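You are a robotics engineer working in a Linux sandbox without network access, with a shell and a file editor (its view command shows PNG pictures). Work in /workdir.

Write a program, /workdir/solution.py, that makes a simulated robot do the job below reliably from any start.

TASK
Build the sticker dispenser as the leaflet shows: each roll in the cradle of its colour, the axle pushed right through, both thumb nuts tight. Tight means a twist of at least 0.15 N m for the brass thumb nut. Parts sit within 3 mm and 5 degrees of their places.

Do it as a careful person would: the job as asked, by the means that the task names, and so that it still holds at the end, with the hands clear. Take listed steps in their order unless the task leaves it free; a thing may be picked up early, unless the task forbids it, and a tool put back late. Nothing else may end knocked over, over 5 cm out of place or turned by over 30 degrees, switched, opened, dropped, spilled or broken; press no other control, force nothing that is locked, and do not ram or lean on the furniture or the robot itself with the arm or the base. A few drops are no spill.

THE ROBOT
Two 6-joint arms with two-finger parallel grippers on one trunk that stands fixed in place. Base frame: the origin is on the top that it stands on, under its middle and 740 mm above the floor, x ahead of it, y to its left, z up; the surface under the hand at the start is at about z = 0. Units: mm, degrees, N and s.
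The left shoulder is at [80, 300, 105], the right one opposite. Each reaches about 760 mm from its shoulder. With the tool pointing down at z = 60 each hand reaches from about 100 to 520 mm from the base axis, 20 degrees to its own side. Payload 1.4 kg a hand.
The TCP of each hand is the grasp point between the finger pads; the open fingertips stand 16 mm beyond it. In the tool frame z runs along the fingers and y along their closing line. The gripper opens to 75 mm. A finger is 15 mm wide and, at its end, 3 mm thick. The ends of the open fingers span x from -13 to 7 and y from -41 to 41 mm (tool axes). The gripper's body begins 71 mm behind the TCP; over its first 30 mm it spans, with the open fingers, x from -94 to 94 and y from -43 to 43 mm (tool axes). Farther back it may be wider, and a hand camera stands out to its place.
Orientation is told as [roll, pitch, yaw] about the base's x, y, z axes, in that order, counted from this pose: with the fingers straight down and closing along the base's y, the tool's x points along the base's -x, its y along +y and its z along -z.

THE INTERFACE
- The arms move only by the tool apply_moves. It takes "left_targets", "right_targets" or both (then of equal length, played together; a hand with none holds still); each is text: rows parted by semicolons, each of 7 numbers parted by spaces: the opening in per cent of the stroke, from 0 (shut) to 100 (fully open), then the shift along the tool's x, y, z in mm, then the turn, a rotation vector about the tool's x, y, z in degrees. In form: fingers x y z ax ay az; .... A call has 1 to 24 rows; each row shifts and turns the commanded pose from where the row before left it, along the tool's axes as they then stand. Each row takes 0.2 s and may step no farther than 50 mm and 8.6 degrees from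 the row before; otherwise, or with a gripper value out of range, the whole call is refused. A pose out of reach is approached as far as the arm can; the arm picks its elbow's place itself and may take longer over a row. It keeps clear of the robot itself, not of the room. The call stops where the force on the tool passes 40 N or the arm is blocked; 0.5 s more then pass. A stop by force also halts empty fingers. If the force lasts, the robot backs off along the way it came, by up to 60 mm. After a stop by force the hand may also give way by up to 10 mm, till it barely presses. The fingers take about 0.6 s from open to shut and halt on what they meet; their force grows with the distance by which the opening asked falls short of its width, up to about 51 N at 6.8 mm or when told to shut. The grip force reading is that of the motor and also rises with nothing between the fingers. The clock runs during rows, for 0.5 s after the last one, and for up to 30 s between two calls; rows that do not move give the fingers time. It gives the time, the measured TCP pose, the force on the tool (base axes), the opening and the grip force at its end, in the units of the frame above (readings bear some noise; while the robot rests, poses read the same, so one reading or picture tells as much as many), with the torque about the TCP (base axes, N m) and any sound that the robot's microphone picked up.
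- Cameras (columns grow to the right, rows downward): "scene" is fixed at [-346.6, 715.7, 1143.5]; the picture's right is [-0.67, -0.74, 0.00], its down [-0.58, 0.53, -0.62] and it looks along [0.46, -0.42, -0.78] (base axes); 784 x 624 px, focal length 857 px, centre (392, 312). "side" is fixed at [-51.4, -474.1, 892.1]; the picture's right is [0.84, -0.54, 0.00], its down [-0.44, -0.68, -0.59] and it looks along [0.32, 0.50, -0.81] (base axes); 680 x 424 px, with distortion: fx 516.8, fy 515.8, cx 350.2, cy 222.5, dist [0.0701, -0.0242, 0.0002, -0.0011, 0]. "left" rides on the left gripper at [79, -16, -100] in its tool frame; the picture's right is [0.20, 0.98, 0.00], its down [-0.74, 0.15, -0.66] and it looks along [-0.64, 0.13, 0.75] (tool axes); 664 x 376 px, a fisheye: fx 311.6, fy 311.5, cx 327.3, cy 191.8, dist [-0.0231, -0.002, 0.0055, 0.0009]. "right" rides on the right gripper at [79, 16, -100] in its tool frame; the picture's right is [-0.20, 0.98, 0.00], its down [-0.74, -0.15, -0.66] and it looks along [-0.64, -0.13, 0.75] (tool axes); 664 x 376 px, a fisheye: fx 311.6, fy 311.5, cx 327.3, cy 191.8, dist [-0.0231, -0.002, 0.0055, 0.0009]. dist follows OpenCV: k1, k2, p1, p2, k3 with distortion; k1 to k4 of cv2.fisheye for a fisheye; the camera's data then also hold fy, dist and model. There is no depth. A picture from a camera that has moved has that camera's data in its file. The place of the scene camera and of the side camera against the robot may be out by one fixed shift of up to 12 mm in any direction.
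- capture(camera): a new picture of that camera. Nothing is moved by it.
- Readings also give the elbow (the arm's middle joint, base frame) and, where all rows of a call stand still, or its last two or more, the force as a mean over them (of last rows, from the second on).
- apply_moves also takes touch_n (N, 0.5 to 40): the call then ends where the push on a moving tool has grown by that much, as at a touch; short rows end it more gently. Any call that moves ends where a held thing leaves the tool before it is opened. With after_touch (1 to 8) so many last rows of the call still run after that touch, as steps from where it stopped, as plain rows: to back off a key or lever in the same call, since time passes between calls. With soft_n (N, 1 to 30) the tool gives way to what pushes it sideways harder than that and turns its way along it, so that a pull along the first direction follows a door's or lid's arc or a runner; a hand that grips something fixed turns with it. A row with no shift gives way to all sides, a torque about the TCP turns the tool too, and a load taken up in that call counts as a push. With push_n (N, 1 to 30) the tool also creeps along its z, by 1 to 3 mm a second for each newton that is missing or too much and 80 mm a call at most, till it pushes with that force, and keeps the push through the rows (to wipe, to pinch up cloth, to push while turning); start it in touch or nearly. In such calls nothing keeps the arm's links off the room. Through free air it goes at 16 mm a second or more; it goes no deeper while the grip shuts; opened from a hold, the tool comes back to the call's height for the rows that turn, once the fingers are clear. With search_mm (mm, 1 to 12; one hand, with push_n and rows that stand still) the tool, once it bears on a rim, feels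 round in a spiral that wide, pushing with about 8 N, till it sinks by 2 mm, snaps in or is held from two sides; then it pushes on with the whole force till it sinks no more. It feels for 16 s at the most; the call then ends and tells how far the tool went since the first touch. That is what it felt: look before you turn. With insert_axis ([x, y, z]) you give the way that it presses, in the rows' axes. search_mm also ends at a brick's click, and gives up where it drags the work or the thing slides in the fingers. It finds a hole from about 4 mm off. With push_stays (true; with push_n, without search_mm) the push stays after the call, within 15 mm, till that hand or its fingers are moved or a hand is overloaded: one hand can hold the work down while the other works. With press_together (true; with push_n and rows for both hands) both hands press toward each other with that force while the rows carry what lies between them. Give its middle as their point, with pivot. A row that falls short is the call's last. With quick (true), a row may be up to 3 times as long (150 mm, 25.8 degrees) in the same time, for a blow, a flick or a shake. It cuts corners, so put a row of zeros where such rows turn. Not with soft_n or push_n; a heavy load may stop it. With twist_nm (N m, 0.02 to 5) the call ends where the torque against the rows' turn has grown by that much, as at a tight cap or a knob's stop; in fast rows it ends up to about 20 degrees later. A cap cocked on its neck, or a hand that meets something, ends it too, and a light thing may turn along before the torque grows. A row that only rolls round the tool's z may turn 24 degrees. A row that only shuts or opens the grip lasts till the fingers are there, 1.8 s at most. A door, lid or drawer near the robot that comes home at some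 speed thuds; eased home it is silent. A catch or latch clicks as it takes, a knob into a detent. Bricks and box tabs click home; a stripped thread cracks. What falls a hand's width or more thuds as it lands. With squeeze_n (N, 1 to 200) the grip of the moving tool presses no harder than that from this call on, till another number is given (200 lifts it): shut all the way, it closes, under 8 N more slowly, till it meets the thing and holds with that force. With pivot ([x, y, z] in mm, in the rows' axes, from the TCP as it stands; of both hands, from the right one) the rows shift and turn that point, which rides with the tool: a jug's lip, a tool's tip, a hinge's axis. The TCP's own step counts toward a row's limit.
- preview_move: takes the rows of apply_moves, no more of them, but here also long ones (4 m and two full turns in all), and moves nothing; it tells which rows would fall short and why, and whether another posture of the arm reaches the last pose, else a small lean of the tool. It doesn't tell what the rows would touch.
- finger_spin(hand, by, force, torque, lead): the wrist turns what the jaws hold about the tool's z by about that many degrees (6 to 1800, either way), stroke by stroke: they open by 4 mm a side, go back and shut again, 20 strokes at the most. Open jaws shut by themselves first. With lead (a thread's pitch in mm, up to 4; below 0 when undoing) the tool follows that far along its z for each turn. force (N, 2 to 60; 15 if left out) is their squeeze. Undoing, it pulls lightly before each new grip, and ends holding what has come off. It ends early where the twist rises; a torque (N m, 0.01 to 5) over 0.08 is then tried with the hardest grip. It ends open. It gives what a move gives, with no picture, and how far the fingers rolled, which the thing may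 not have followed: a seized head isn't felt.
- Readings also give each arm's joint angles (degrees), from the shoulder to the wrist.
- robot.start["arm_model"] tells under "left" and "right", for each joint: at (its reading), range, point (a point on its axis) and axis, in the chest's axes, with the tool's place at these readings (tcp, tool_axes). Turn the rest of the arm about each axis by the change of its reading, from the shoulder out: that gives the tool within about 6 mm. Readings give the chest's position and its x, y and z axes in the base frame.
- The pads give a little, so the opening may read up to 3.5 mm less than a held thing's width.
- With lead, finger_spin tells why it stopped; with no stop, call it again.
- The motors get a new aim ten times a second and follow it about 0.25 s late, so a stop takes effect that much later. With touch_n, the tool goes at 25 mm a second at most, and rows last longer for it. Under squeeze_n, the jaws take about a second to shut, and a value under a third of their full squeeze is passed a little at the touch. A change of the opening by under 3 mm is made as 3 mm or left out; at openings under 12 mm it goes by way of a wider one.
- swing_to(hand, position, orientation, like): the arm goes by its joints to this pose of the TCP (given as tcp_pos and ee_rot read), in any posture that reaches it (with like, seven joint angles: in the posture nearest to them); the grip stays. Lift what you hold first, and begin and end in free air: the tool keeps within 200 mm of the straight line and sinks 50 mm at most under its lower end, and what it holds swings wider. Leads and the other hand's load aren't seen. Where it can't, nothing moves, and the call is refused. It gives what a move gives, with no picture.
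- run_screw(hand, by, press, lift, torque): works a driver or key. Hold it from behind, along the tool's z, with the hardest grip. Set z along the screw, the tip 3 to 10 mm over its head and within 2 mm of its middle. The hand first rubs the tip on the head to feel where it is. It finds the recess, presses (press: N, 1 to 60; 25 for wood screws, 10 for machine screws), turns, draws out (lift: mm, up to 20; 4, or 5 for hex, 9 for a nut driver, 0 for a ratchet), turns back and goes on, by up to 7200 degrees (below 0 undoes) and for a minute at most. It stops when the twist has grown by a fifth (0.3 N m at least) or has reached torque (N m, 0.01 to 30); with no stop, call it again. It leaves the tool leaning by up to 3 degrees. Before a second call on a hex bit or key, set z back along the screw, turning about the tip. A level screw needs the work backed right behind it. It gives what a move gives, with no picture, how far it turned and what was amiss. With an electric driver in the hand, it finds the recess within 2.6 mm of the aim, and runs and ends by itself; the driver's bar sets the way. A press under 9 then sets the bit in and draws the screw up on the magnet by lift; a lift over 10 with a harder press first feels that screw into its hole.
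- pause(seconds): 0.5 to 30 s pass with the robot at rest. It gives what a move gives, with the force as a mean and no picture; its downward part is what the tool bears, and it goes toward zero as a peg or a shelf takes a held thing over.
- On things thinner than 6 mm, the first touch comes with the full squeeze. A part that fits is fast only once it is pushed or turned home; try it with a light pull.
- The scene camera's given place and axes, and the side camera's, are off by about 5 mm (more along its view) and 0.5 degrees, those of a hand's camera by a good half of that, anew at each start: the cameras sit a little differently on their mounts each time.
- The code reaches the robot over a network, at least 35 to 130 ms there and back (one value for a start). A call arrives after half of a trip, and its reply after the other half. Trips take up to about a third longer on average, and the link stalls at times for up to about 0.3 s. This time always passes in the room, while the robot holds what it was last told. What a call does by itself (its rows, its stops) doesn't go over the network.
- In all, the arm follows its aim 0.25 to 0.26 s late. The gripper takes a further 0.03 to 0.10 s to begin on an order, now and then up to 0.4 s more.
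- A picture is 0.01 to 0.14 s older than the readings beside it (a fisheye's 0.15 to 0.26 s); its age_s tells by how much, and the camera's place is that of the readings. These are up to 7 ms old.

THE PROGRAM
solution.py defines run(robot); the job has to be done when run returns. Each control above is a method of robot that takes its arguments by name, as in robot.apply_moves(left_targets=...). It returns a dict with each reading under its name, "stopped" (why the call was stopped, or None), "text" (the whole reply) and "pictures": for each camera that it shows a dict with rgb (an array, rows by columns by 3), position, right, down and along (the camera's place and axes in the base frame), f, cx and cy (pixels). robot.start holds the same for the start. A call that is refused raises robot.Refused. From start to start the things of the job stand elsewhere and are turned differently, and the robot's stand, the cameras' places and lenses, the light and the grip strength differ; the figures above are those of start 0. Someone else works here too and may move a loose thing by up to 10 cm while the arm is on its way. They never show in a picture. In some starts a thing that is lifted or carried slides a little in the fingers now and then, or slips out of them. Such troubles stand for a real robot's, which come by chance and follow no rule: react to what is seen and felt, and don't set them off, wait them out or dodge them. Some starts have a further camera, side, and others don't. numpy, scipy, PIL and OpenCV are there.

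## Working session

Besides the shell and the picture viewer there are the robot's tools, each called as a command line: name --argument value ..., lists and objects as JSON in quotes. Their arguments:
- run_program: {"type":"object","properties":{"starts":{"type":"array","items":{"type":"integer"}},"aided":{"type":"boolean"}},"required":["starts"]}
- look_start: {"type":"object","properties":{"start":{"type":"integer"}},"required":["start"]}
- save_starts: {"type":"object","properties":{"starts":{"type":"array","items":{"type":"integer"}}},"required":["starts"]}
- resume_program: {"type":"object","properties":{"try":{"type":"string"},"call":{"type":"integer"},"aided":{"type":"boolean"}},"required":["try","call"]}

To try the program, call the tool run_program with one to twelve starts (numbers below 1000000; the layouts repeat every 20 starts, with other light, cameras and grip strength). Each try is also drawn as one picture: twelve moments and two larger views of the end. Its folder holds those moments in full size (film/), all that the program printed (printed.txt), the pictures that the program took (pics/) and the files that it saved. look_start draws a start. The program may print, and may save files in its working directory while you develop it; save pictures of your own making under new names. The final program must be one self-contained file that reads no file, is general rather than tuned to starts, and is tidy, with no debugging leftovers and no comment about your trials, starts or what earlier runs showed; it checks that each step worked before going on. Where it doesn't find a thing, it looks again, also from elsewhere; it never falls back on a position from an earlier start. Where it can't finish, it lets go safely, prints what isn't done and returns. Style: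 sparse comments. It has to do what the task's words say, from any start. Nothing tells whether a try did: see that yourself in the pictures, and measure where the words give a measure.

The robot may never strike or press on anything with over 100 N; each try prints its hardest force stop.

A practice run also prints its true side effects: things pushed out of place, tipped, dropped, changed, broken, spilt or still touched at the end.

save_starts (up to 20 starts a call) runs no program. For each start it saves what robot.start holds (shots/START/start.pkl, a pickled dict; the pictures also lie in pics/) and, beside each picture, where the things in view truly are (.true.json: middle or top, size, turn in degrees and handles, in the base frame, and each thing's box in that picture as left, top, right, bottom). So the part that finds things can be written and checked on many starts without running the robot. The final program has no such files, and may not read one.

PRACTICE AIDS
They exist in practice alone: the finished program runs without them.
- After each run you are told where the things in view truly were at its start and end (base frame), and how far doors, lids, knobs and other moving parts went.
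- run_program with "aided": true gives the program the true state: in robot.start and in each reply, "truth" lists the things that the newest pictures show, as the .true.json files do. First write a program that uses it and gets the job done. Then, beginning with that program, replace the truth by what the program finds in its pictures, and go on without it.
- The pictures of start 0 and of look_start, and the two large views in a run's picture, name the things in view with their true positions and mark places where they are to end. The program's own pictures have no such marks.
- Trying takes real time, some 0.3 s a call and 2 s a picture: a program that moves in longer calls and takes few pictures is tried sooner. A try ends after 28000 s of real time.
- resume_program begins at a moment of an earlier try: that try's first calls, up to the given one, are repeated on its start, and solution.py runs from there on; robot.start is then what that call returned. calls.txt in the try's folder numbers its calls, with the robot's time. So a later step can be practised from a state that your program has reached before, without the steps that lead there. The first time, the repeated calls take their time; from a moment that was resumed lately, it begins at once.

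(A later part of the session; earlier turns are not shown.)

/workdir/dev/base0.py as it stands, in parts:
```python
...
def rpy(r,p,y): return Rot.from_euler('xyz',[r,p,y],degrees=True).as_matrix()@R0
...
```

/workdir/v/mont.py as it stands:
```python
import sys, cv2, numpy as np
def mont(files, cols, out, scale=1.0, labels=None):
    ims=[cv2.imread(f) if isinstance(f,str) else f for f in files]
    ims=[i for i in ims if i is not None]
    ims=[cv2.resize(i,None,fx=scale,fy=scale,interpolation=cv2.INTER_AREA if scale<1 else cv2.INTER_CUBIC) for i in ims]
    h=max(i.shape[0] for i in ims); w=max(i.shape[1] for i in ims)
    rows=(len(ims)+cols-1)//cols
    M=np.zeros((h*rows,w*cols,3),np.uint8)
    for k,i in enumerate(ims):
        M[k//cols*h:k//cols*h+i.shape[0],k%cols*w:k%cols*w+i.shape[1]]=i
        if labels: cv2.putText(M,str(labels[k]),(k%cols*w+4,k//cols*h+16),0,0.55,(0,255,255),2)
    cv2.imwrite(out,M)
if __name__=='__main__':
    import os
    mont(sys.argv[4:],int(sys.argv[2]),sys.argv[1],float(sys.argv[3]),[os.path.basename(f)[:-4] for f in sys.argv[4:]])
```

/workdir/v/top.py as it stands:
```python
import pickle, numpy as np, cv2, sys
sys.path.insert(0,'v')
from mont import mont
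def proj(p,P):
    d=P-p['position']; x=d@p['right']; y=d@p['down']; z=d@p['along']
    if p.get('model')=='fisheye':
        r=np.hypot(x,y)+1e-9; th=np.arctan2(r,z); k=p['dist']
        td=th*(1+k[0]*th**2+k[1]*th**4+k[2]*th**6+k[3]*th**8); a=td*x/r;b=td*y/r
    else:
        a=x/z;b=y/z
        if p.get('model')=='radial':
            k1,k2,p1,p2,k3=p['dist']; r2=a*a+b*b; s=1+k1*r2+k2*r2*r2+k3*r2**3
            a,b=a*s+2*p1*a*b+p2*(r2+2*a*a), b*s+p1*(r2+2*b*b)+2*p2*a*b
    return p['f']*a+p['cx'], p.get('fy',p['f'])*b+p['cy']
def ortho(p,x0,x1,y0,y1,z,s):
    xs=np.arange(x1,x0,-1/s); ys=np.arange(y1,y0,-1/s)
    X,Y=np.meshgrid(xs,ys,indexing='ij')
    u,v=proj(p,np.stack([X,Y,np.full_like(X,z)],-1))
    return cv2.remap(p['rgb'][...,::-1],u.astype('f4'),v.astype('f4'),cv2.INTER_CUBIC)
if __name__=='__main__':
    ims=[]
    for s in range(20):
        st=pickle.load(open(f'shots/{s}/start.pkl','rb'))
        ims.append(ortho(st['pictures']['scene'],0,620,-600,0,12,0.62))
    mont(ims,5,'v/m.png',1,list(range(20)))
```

View /workdir/v/m.png

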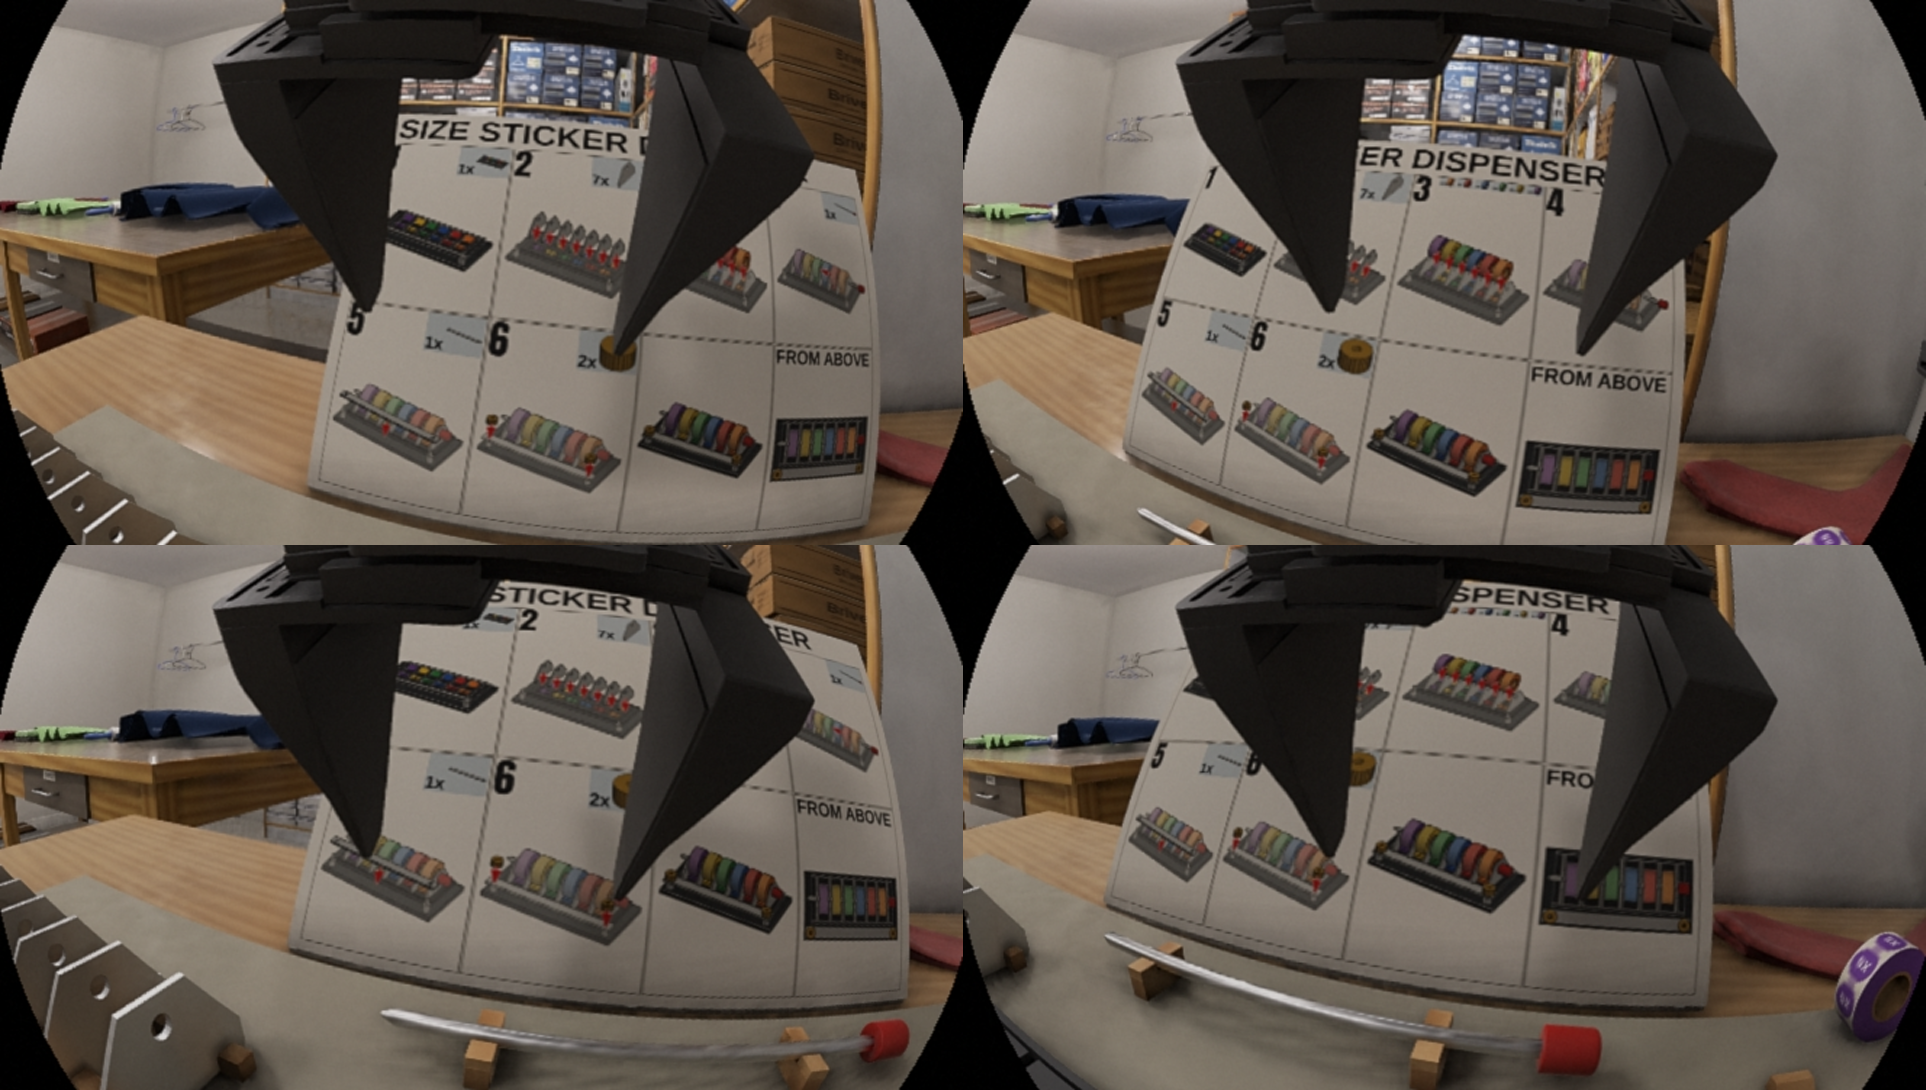

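```bash
cd /workdir; python3 -c "
import sys,cv2
sys.path.insert(0,'v')
from mont import mont
mont([cv2.rotate(cv2.imread('v/e_%s.png'%k),cv2.ROTATE_180) for k in ['base','base2','base3','base4','base5','base6']],2,'v/m.png',1.45)
mont([cv2.rotate(cv2.imread('v/e_%s.png'%k),cv2.ROTATE_180) for k in ['rack','rack3','bar2','nuts','rolls','shut']],2,'v/m2.png',1.45)
"
```

```text
(no output)
```

View /workdir/v/m.png

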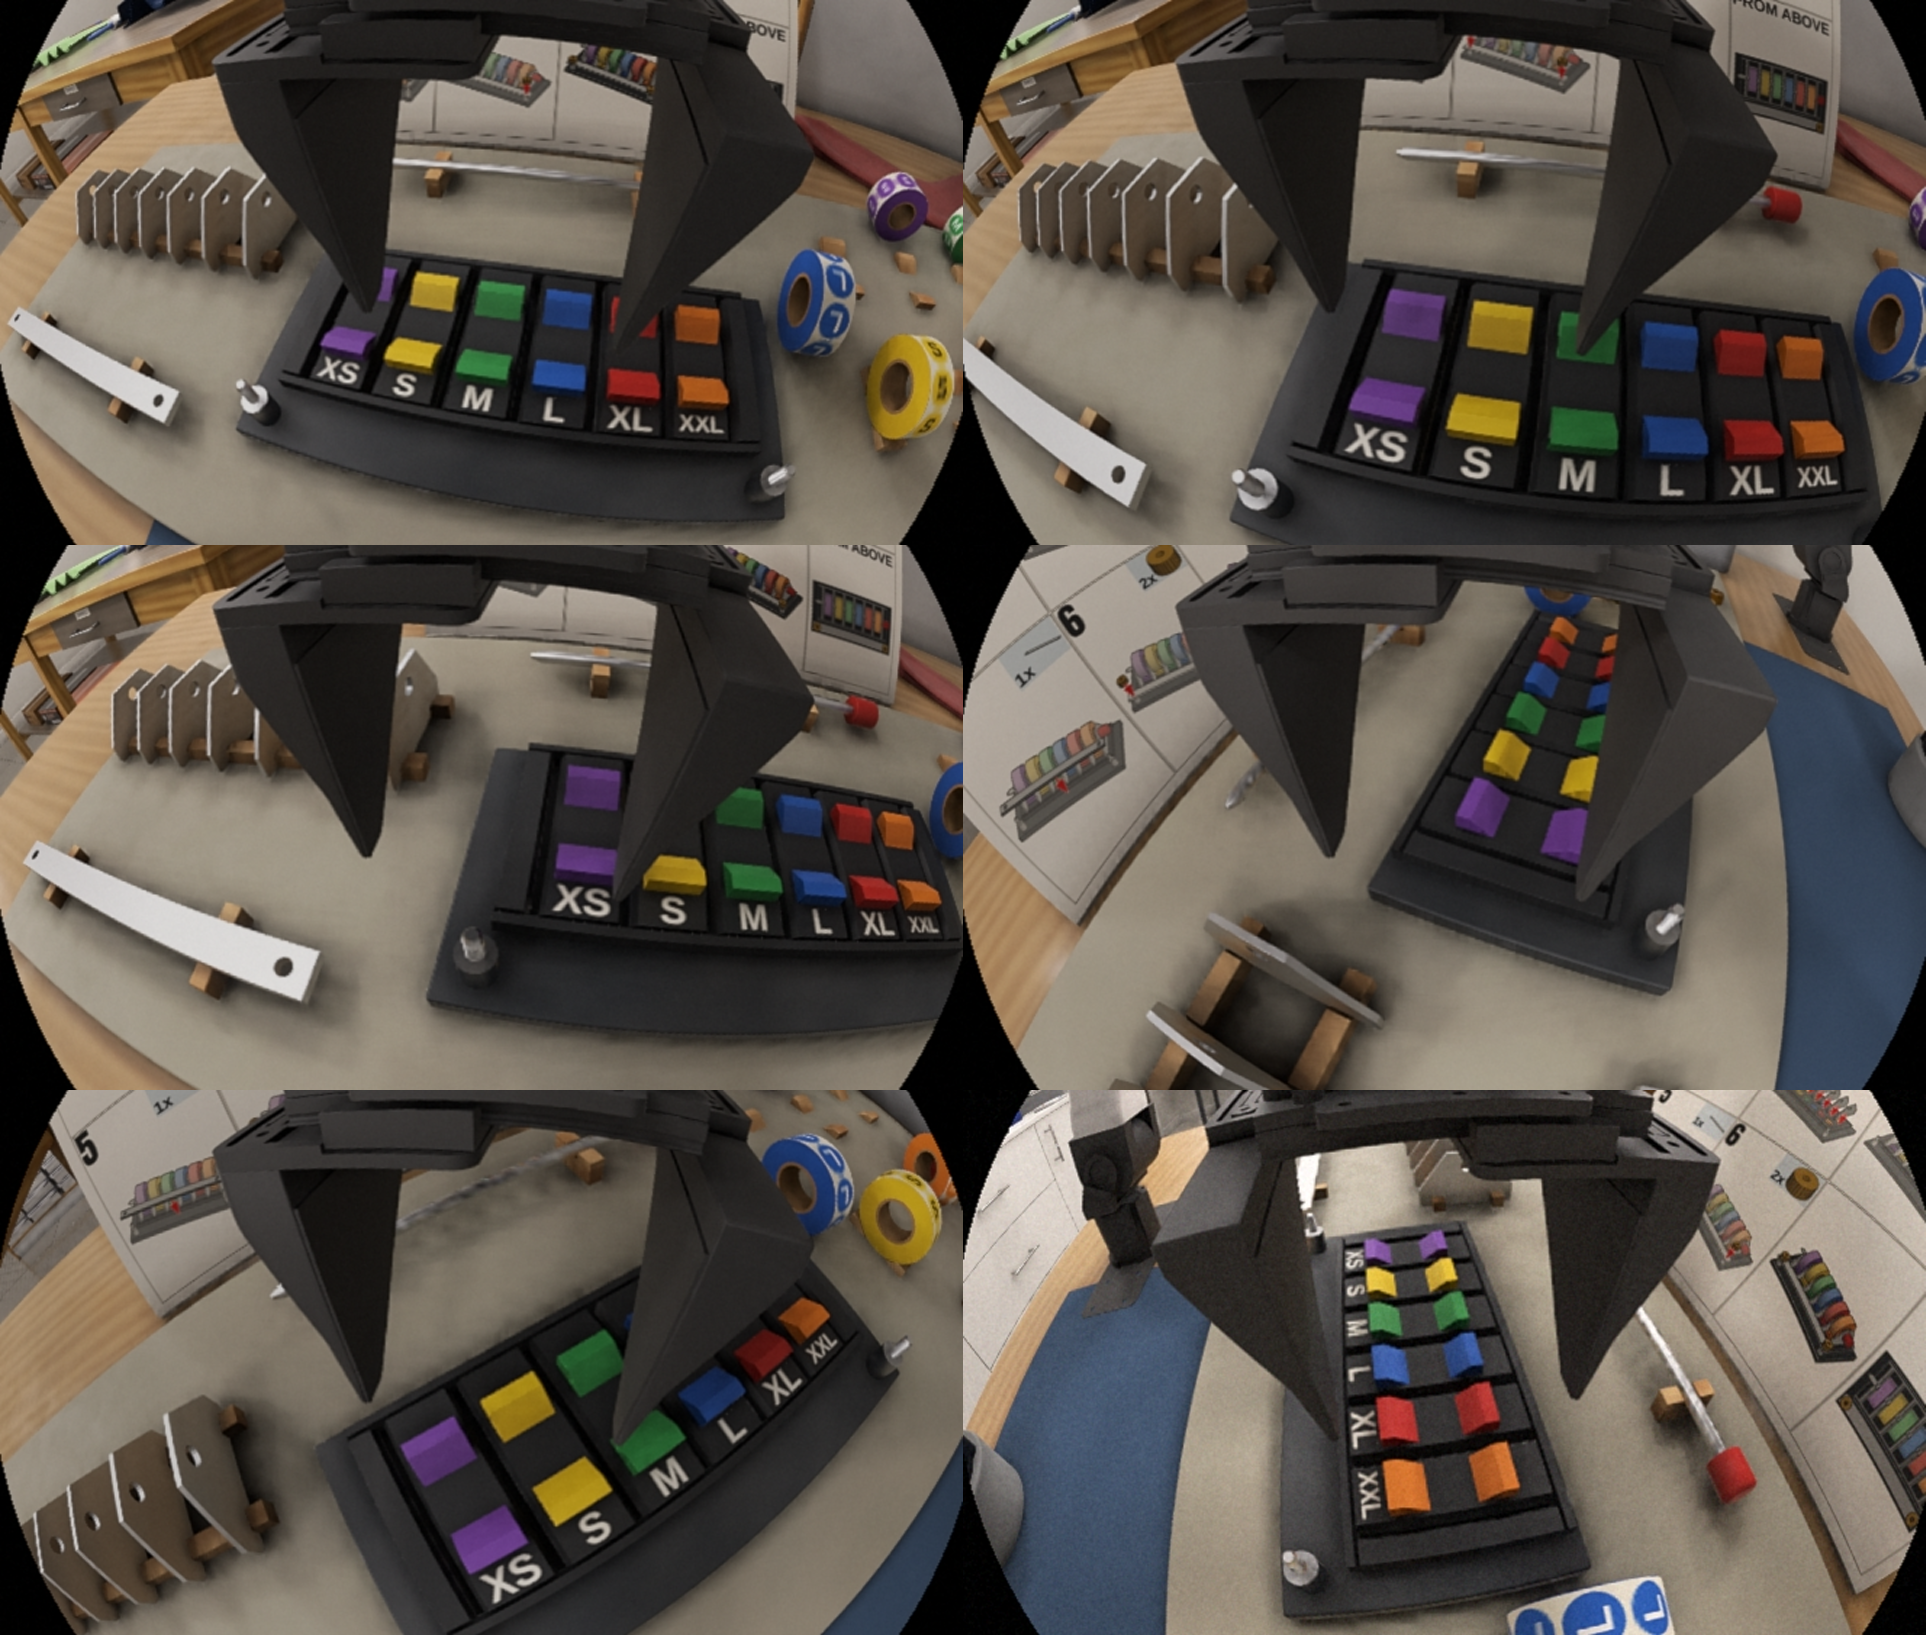

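View /workdir/v/m2.png

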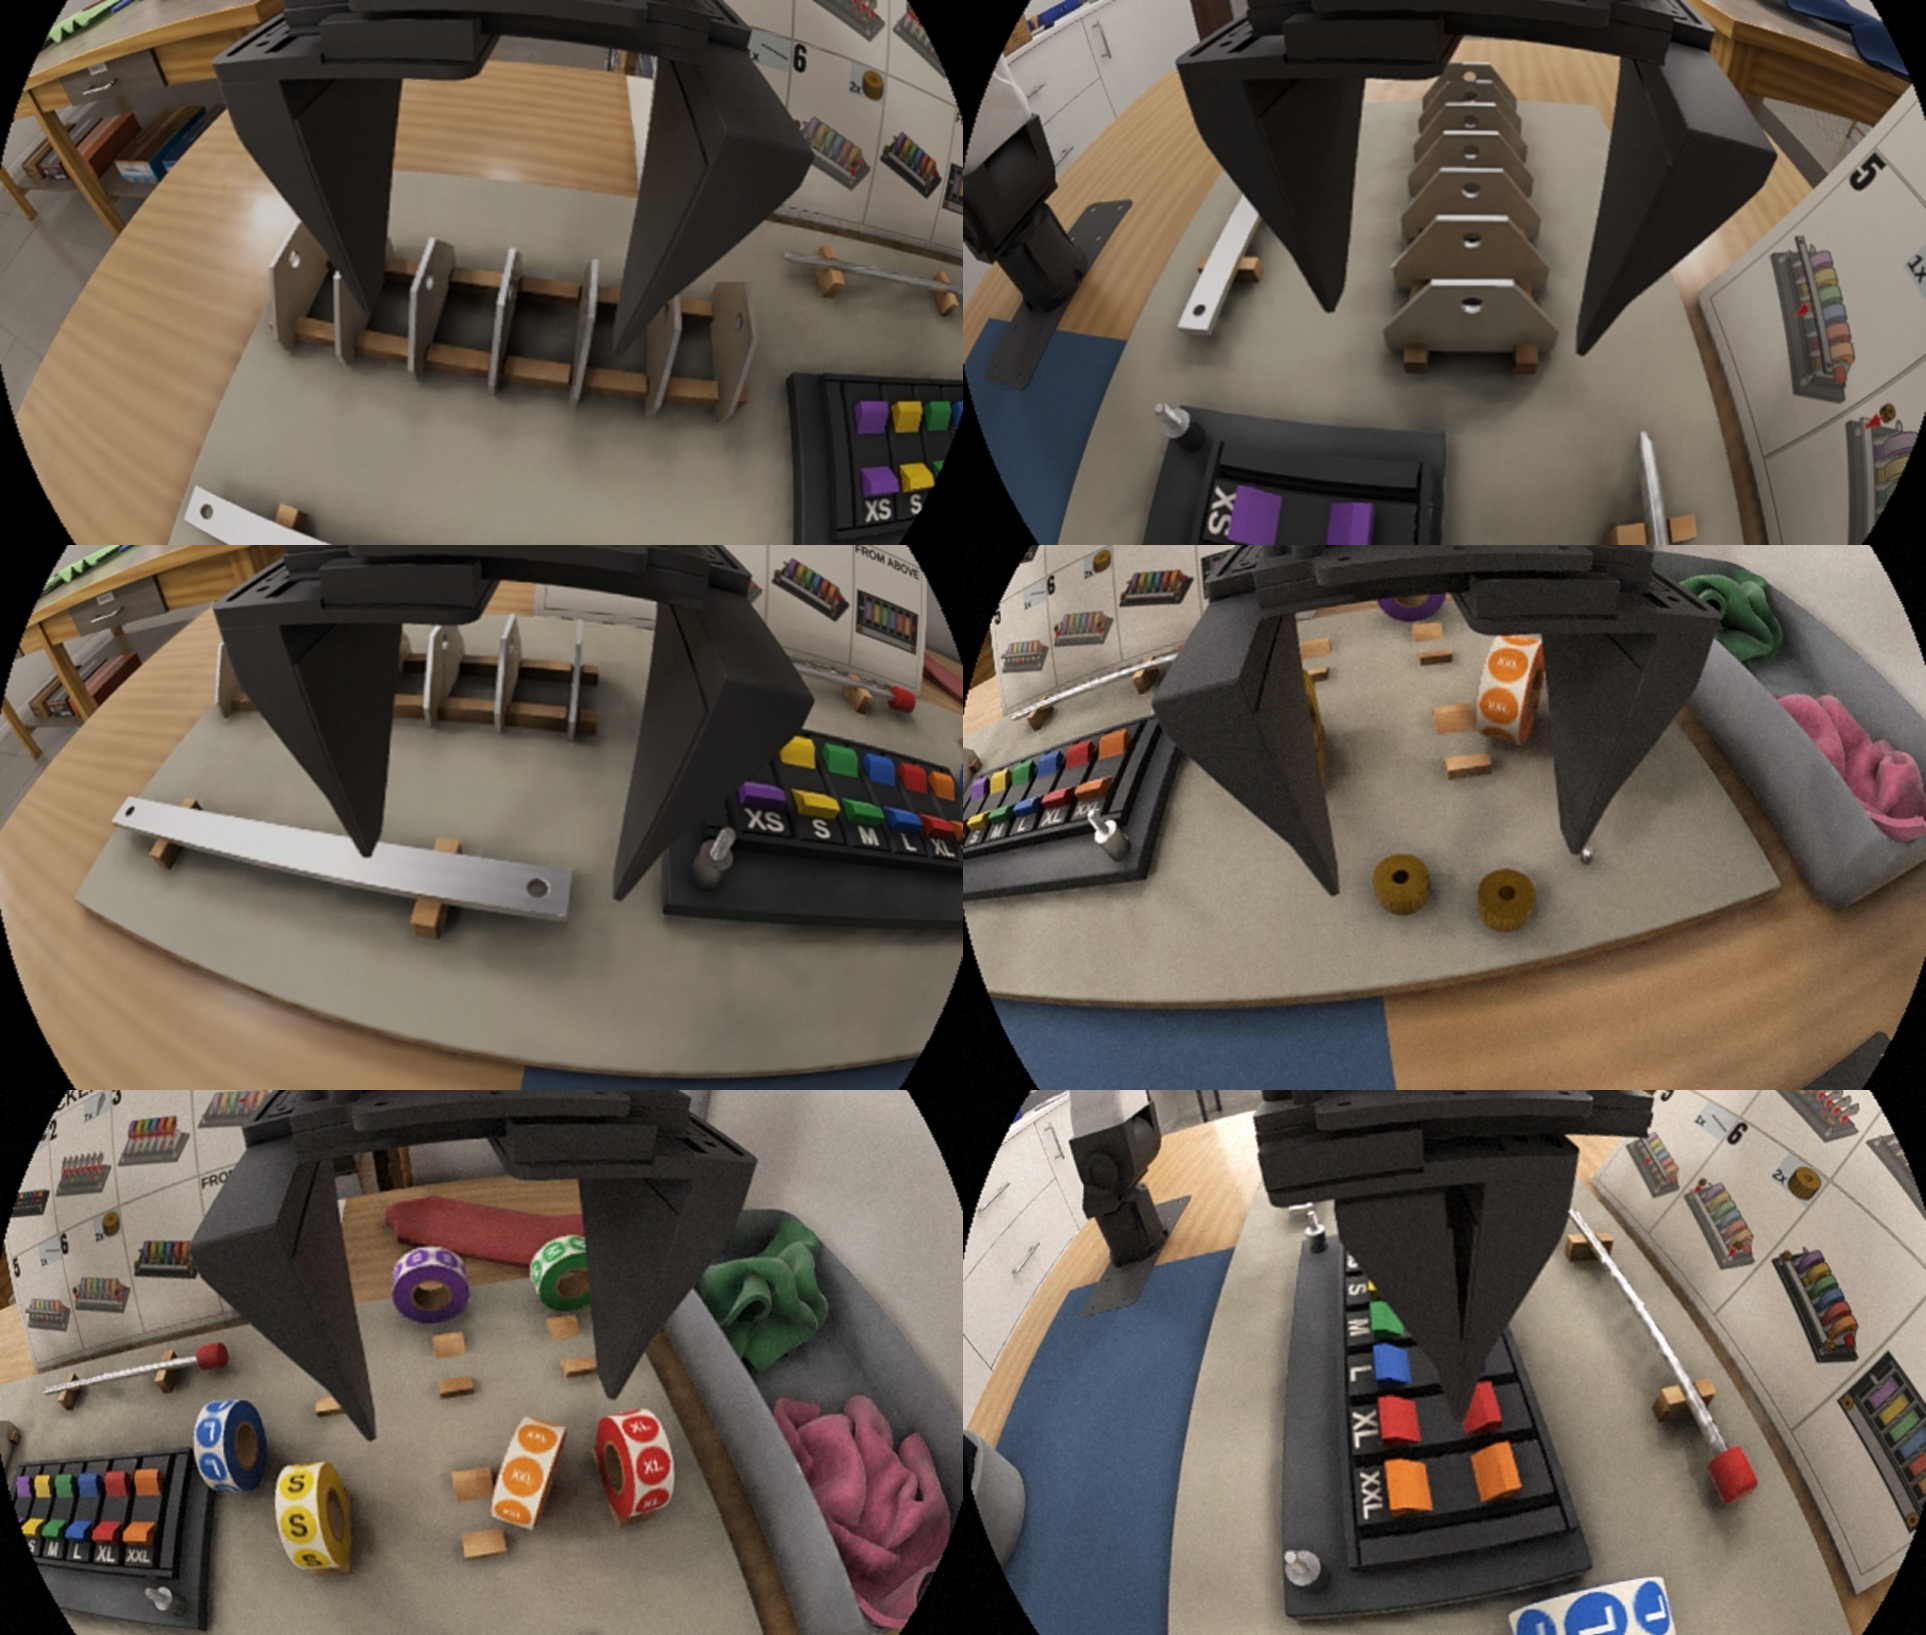

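```bash
cd /workdir; cat > v/zoom.py <<'E'
import sys,cv2,numpy as np
def zoom(im,x0,y0,x1,y1,s,g=1.0,grid=False):
    c=im[y0:y1,x0:x1]
    c=cv2.resize(c,None,fx=s,fy=s,interpolation=cv2.INTER_LANCZOS4)
    return (255*(c/255.)**g).astype('u1')
E
python3 -c "
import sys,cv2
sys.path.insert(0,'v')
from mont import mont
from zoom import zoom
r=lambda k: cv2.rotate(cv2.imread('v/e_%s.png'%k),cv2.ROTATE_180)
mont([zoom(r('base3'),285,120,525,340,4,.5),zoom(r('base4'),270,110,510,330,4,.5),zoom(r('base5'),210,176,450,376,4,.5),zoom(r('rack3'),120,150,420,376,3.2,.5)],2,'v/m.png')
"
```

```text
(no output)
```

View /workdir/v/m.png

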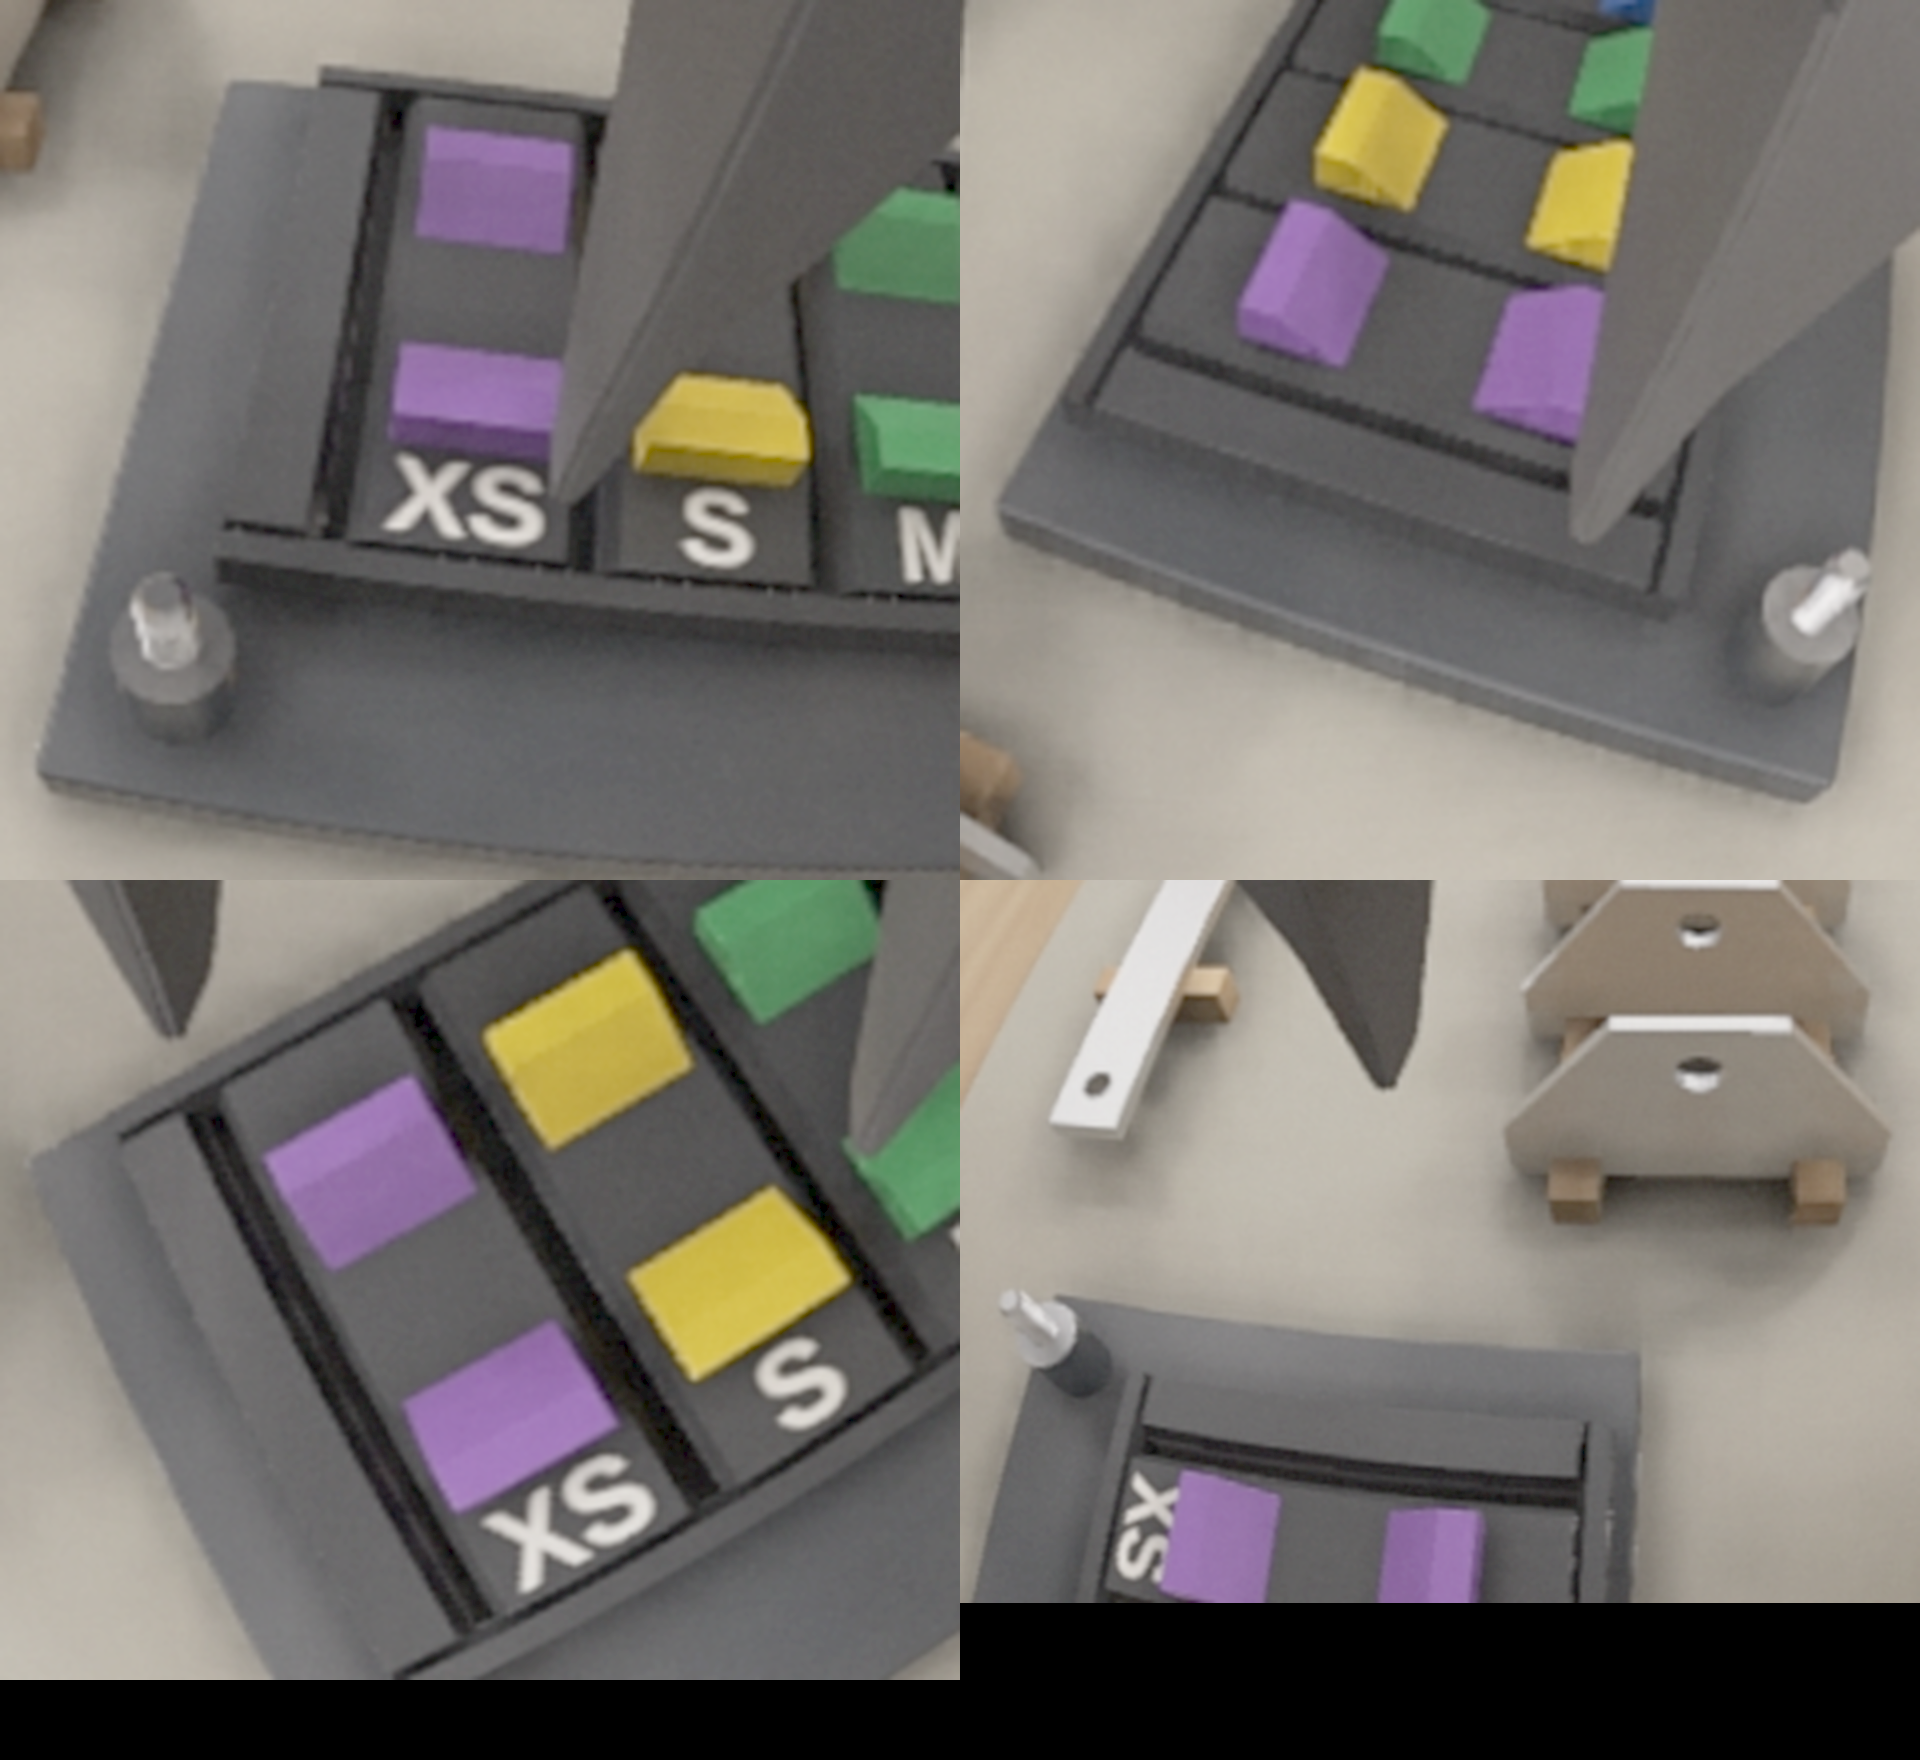

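```bash
cd /workdir; python3 -c "
import sys,cv2,pickle,numpy as np
sys.path.insert(0,'v');sys.path.insert(0,'dev')
from mont import mont
from base0 import *
ims=[]
for s in range(20):
    st=pickle.load(open(f'shots/{s}/start.pkl','rb'))
    o=''
    for h in ('left','right'):
        p=st['pictures'][h];R=rpy(*st[h+'_ee_rot'])
        if h=='left' or s<3: o+=f\" {p['rgb'].shape} {p['f']} {p.get('fy')} {p['cx']} {p['cy']} {p.get('model')} {R.T@(p['position']-st[h+'_tcp_pos'])} {R.T@p['along']*100}\"
    print(s,o,[ (st['pictures'][c]['rgb'].shape[:2],st['pictures'][c].get('model')) for c in ('scene','side')])
    ims.append(st['pictures']['left']['rgb'][::-1,::-1,::-1])
mont(ims,4,'v/m.png',.7,list(range(20)))
"
```

```text
0  (376, 664, 3) 311.6 311.5 327.3 191.8 fisheye [ 77.75 -17.37 -99.84] [-64.26  13.59  75.41] (376, 664, 3) 311.6 311.5 327.3 191.8 fisheye [  78.46   16.85 -100.25] [-64.42 -13.08  75.36] [((624, 784), None), ((424, 680), 'radial')]
1  (376, 664, 3) 311.6 311.5 327.3 191.8 fisheye [  78.73  -15.23 -100.07] [-64.37  13.33  75.36] (376, 664, 3) 311.6 311.5 327.3 191.8 fisheye [  79.49   16.2  -100.24] [-64.38 -13.39  75.33] [((624, 784), None), ((424, 680), 'radial')]
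2  (376, 664, 3) 311.6 311.5 327.3 191.8 fisheye [ 78.83 -16.9  -98.99] [-64.47  13.35  75.26] (376, 664, 3) 311.6 311.5 327.3 191.8 fisheye [  78.78   16.74 -100.31] [-64.34 -13.38  75.37] [((624, 784), None), ((424, 680), 'radial')]
3  (376, 664, 3) 311.6 311.5 327.3 191.8 fisheye [ 78.73 -15.56 -99.7 ] [-64.42  13.47  75.29] [((624, 784), None), ((424, 680), 'radial')]
4  (376, 664, 3) 311.6 311.5 327.3 191.8 fisheye [ 76.8  -14.9  -98.26] [-64.23  13.43  75.47] [((624, 784), None), ((424, 680), 'radial')]
5  (376, 664, 3) 311.6 311.5 327.3 191.8 fisheye [ 77.67 -16.23 -99.85] [-64.26  13.33  75.45] [((624, 784), None), ((424, 680), 'radial')]
6  (376, 664, 3) 311.6 311.5 327.3 191.8 fisheye [ 77.56 -16.44 -99.79] [-64.22  13.26  75.51] [((624, 784), None), ((424, 680), 'radial')]
7  (376, 664, 3) 311.6 311.5 327.3 191.8 fisheye [  77.68  -16.91 -100.03] [-64.35  13.19  75.41] [((624, 784), None), ((424, 680), 'radial')]
8  (376, 664, 3) 311.6 311.5 327.3 191.8 fisheye [ 79.87 -16.64 -99.64] [-64.19  13.28  75.52] [((624, 784), None), ((424, 680), 'radial')]
9  (376, 664, 3) 311.6 311.5 327.3 191.8 fisheye [ 77.73 -16.36 -99.68] [-64.29  13.15  75.46] [((624, 784), None), ((424, 680), 'radial')]
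10  (376, 664, 3) 311.6 311.5 327.3 191.8 fisheye [ 77.93 -15.16 -99.92] [-64.28  13.36  75.43] [((624, 784), None), ((424, 680), 'radial')]
11  (376, 664, 3) 311.6 311.5 327.3 191.8 fisheye [ 78.16 -15.66 -99.81] [-64.14  13.48  75.53] [((624, 784), None), ((424, 680), 'radial')]
12  (376, 664, 3) 311.6 311.5 327.3 191.8 fisheye [  78.93  -15.7  -100.16] [-64.43  13.2   75.33] [((624, 784), None), ((424, 680), 'radial')]
13  (376, 664, 3) 311.6 311.5 327.3 191.8 fisheye [ 79.55 -16.15 -99.85] [-64.29  13.43  75.41] [((624, 784), None), ((424, 680), 'radial')]
14  (376, 664, 3) 311.6 311.5 327.3 191.8 fisheye [ 79.54 -15.87 -99.96] [-64.14  13.43  75.53] [((624, 784), None), ((424, 680), 'radial')]
15  (376, 664, 3) 311.6 311.5 327.3 191.8 fisheye [ 79.55 -16.6  -99.98] [-64.32  13.43  75.39] [((624, 784), None), ((424, 680), 'radial')]
16  (376, 664, 3) 311.6 311.5 327.3 191.8 fisheye [ 78.86 -17.24 -99.76] [-64.37  13.26  75.38] [((624, 784), None), ((424, 680), 'radial')]
17  (376, 664, 3) 311.6 311.5 327.3 191.8 fisheye [ 78.08 -16.27 -99.85] [-64.28  13.37  75.44] [((624, 784), None), ((424, 680), 'radial')]
18  (376, 664, 3) 311.6 311.5 327.3 191.8 fisheye [ 78.51 -17.5  -99.73] [-64.28  13.47  75.41] [((624, 784), None), ((424, 680), 'radial')]
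19  (376, 664, 3) 311.6 311.5 327.3 191.8 fisheye [ 78.88 -15.33 -99.8 ] [-64.29  13.17  75.45] [((624, 784), None), ((424, 680), 'radial')]
```

View /workdir/v/m.png

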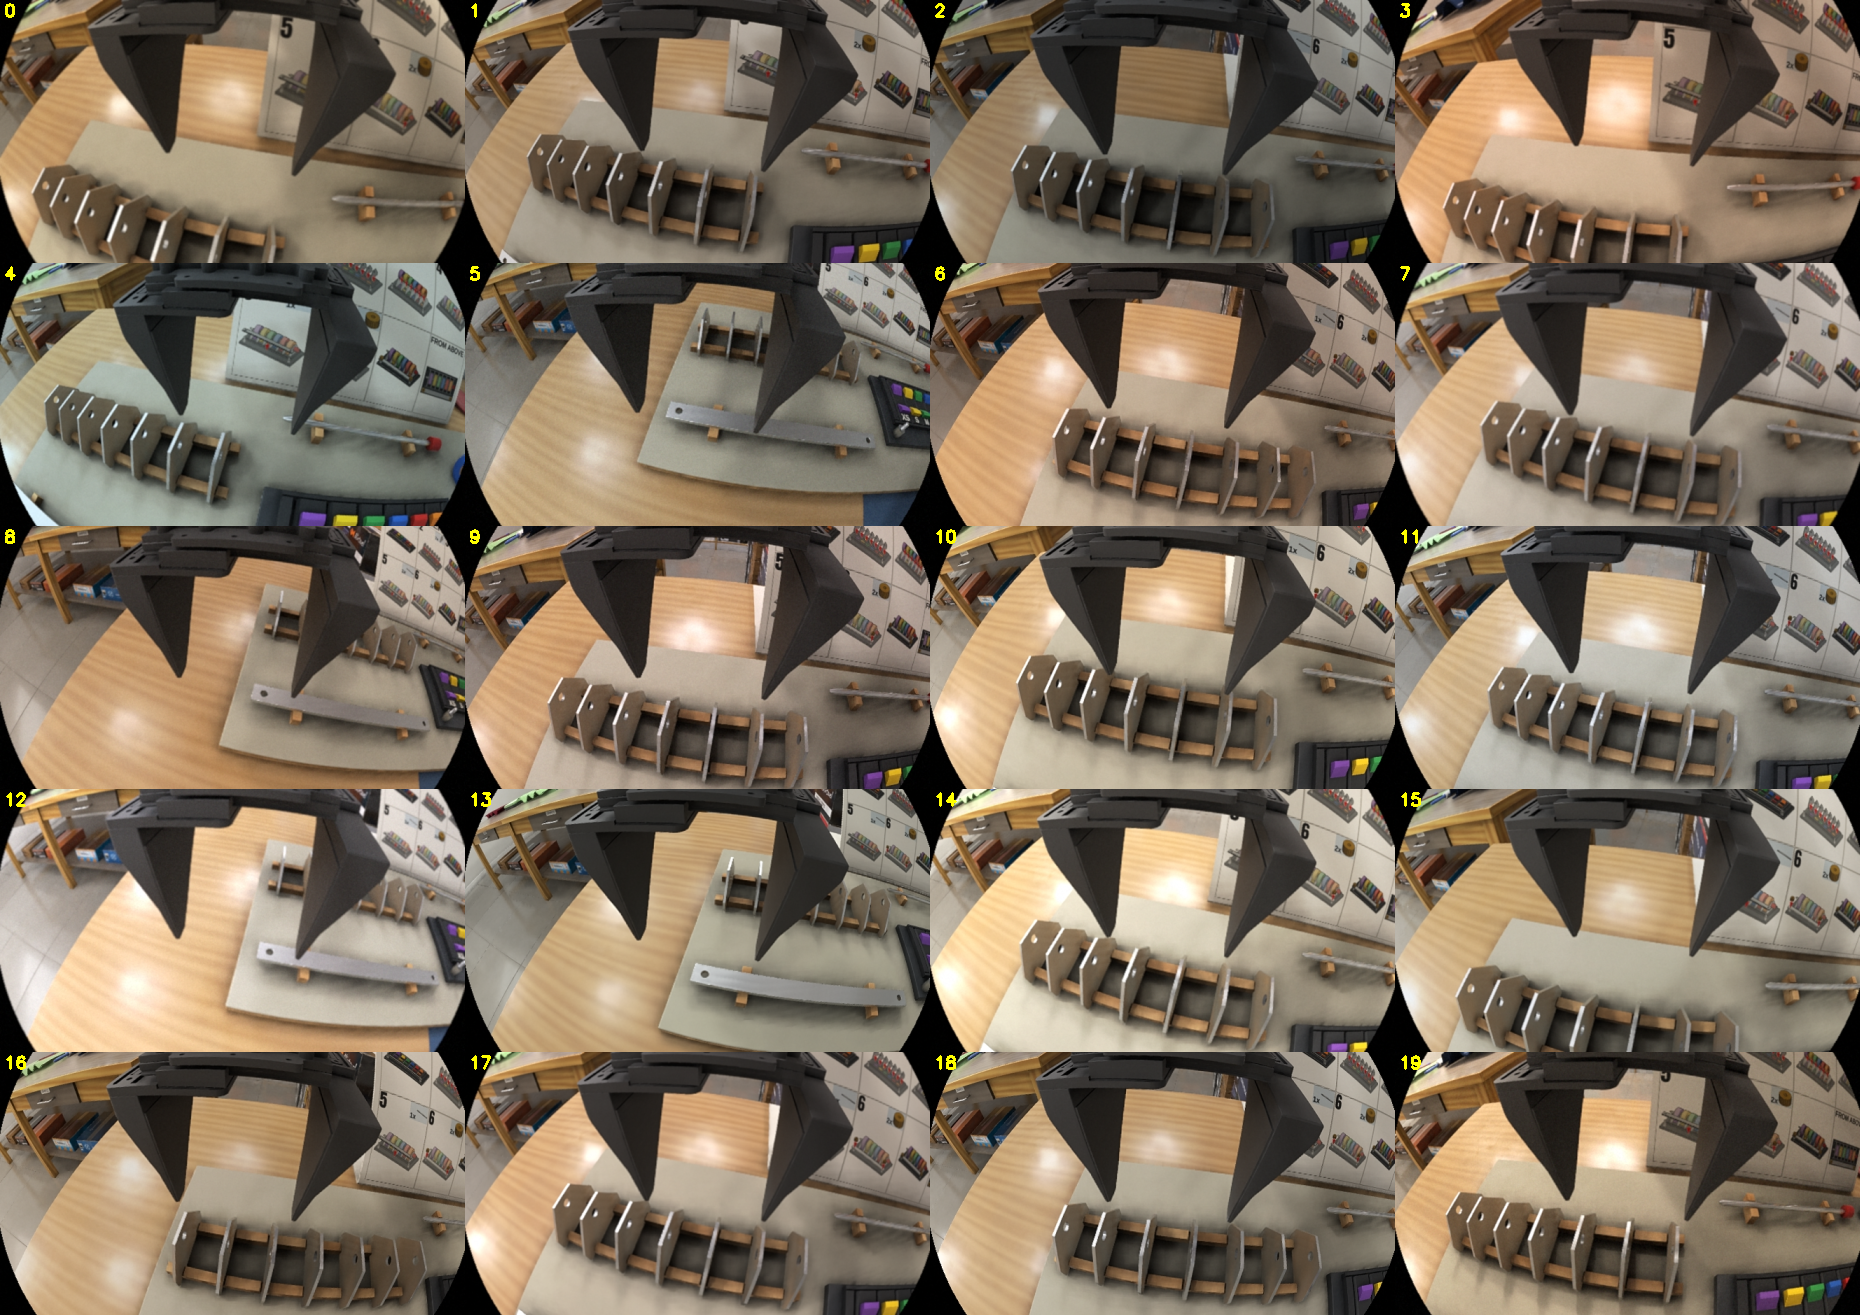

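```bash
cd /workdir; cat > v/o1.py <<'E'
import sys,pickle,cv2,numpy as np
sys.path.insert(0,'v')
from top import ortho
from mont import mont
def grid(im,x1,y1,s,step=20):
    im=im.copy()
    for x in range(int(x1)//step*step,int(x1-im.shape[0]/s),-step):
        r=int((x1-x)*s); cv2.line(im,(0,r),(8,r),(0,255,255)); cv2.putText(im,str(x),(10,r+4),0,.35,(0,255,255))
    for y in range(int(y1)//step*step,int(y1-im.shape[1]/s),-step):
        c=int((y1-y)*s); cv2.line(im,(c,0),(c,8),(0,255,255)); cv2.putText(im,str(y),(c-10,20),0,.35,(0,255,255))
    return im
if __name__=='__main__':
    L=pickle.load(open('runs/003_start1/log.pkl','rb'))
    P={r['tag']:list(r['pictures'].values())[0] for r in L[::-1]}
    st=pickle.load(open('shots/1/start.pkl','rb'))
    ims=[grid((255*(ortho(p,260,420,-70,230,30,3)/255)**.6).astype('u1'),420,230,3) for p in (P['base'],P['base2'],P['base6'],P['base4'],P['base5'],st['pictures']['side'])]
    mont(ims,2,'v/m.png')
E
python3 v/o1.py
```

```text
(no output)
```

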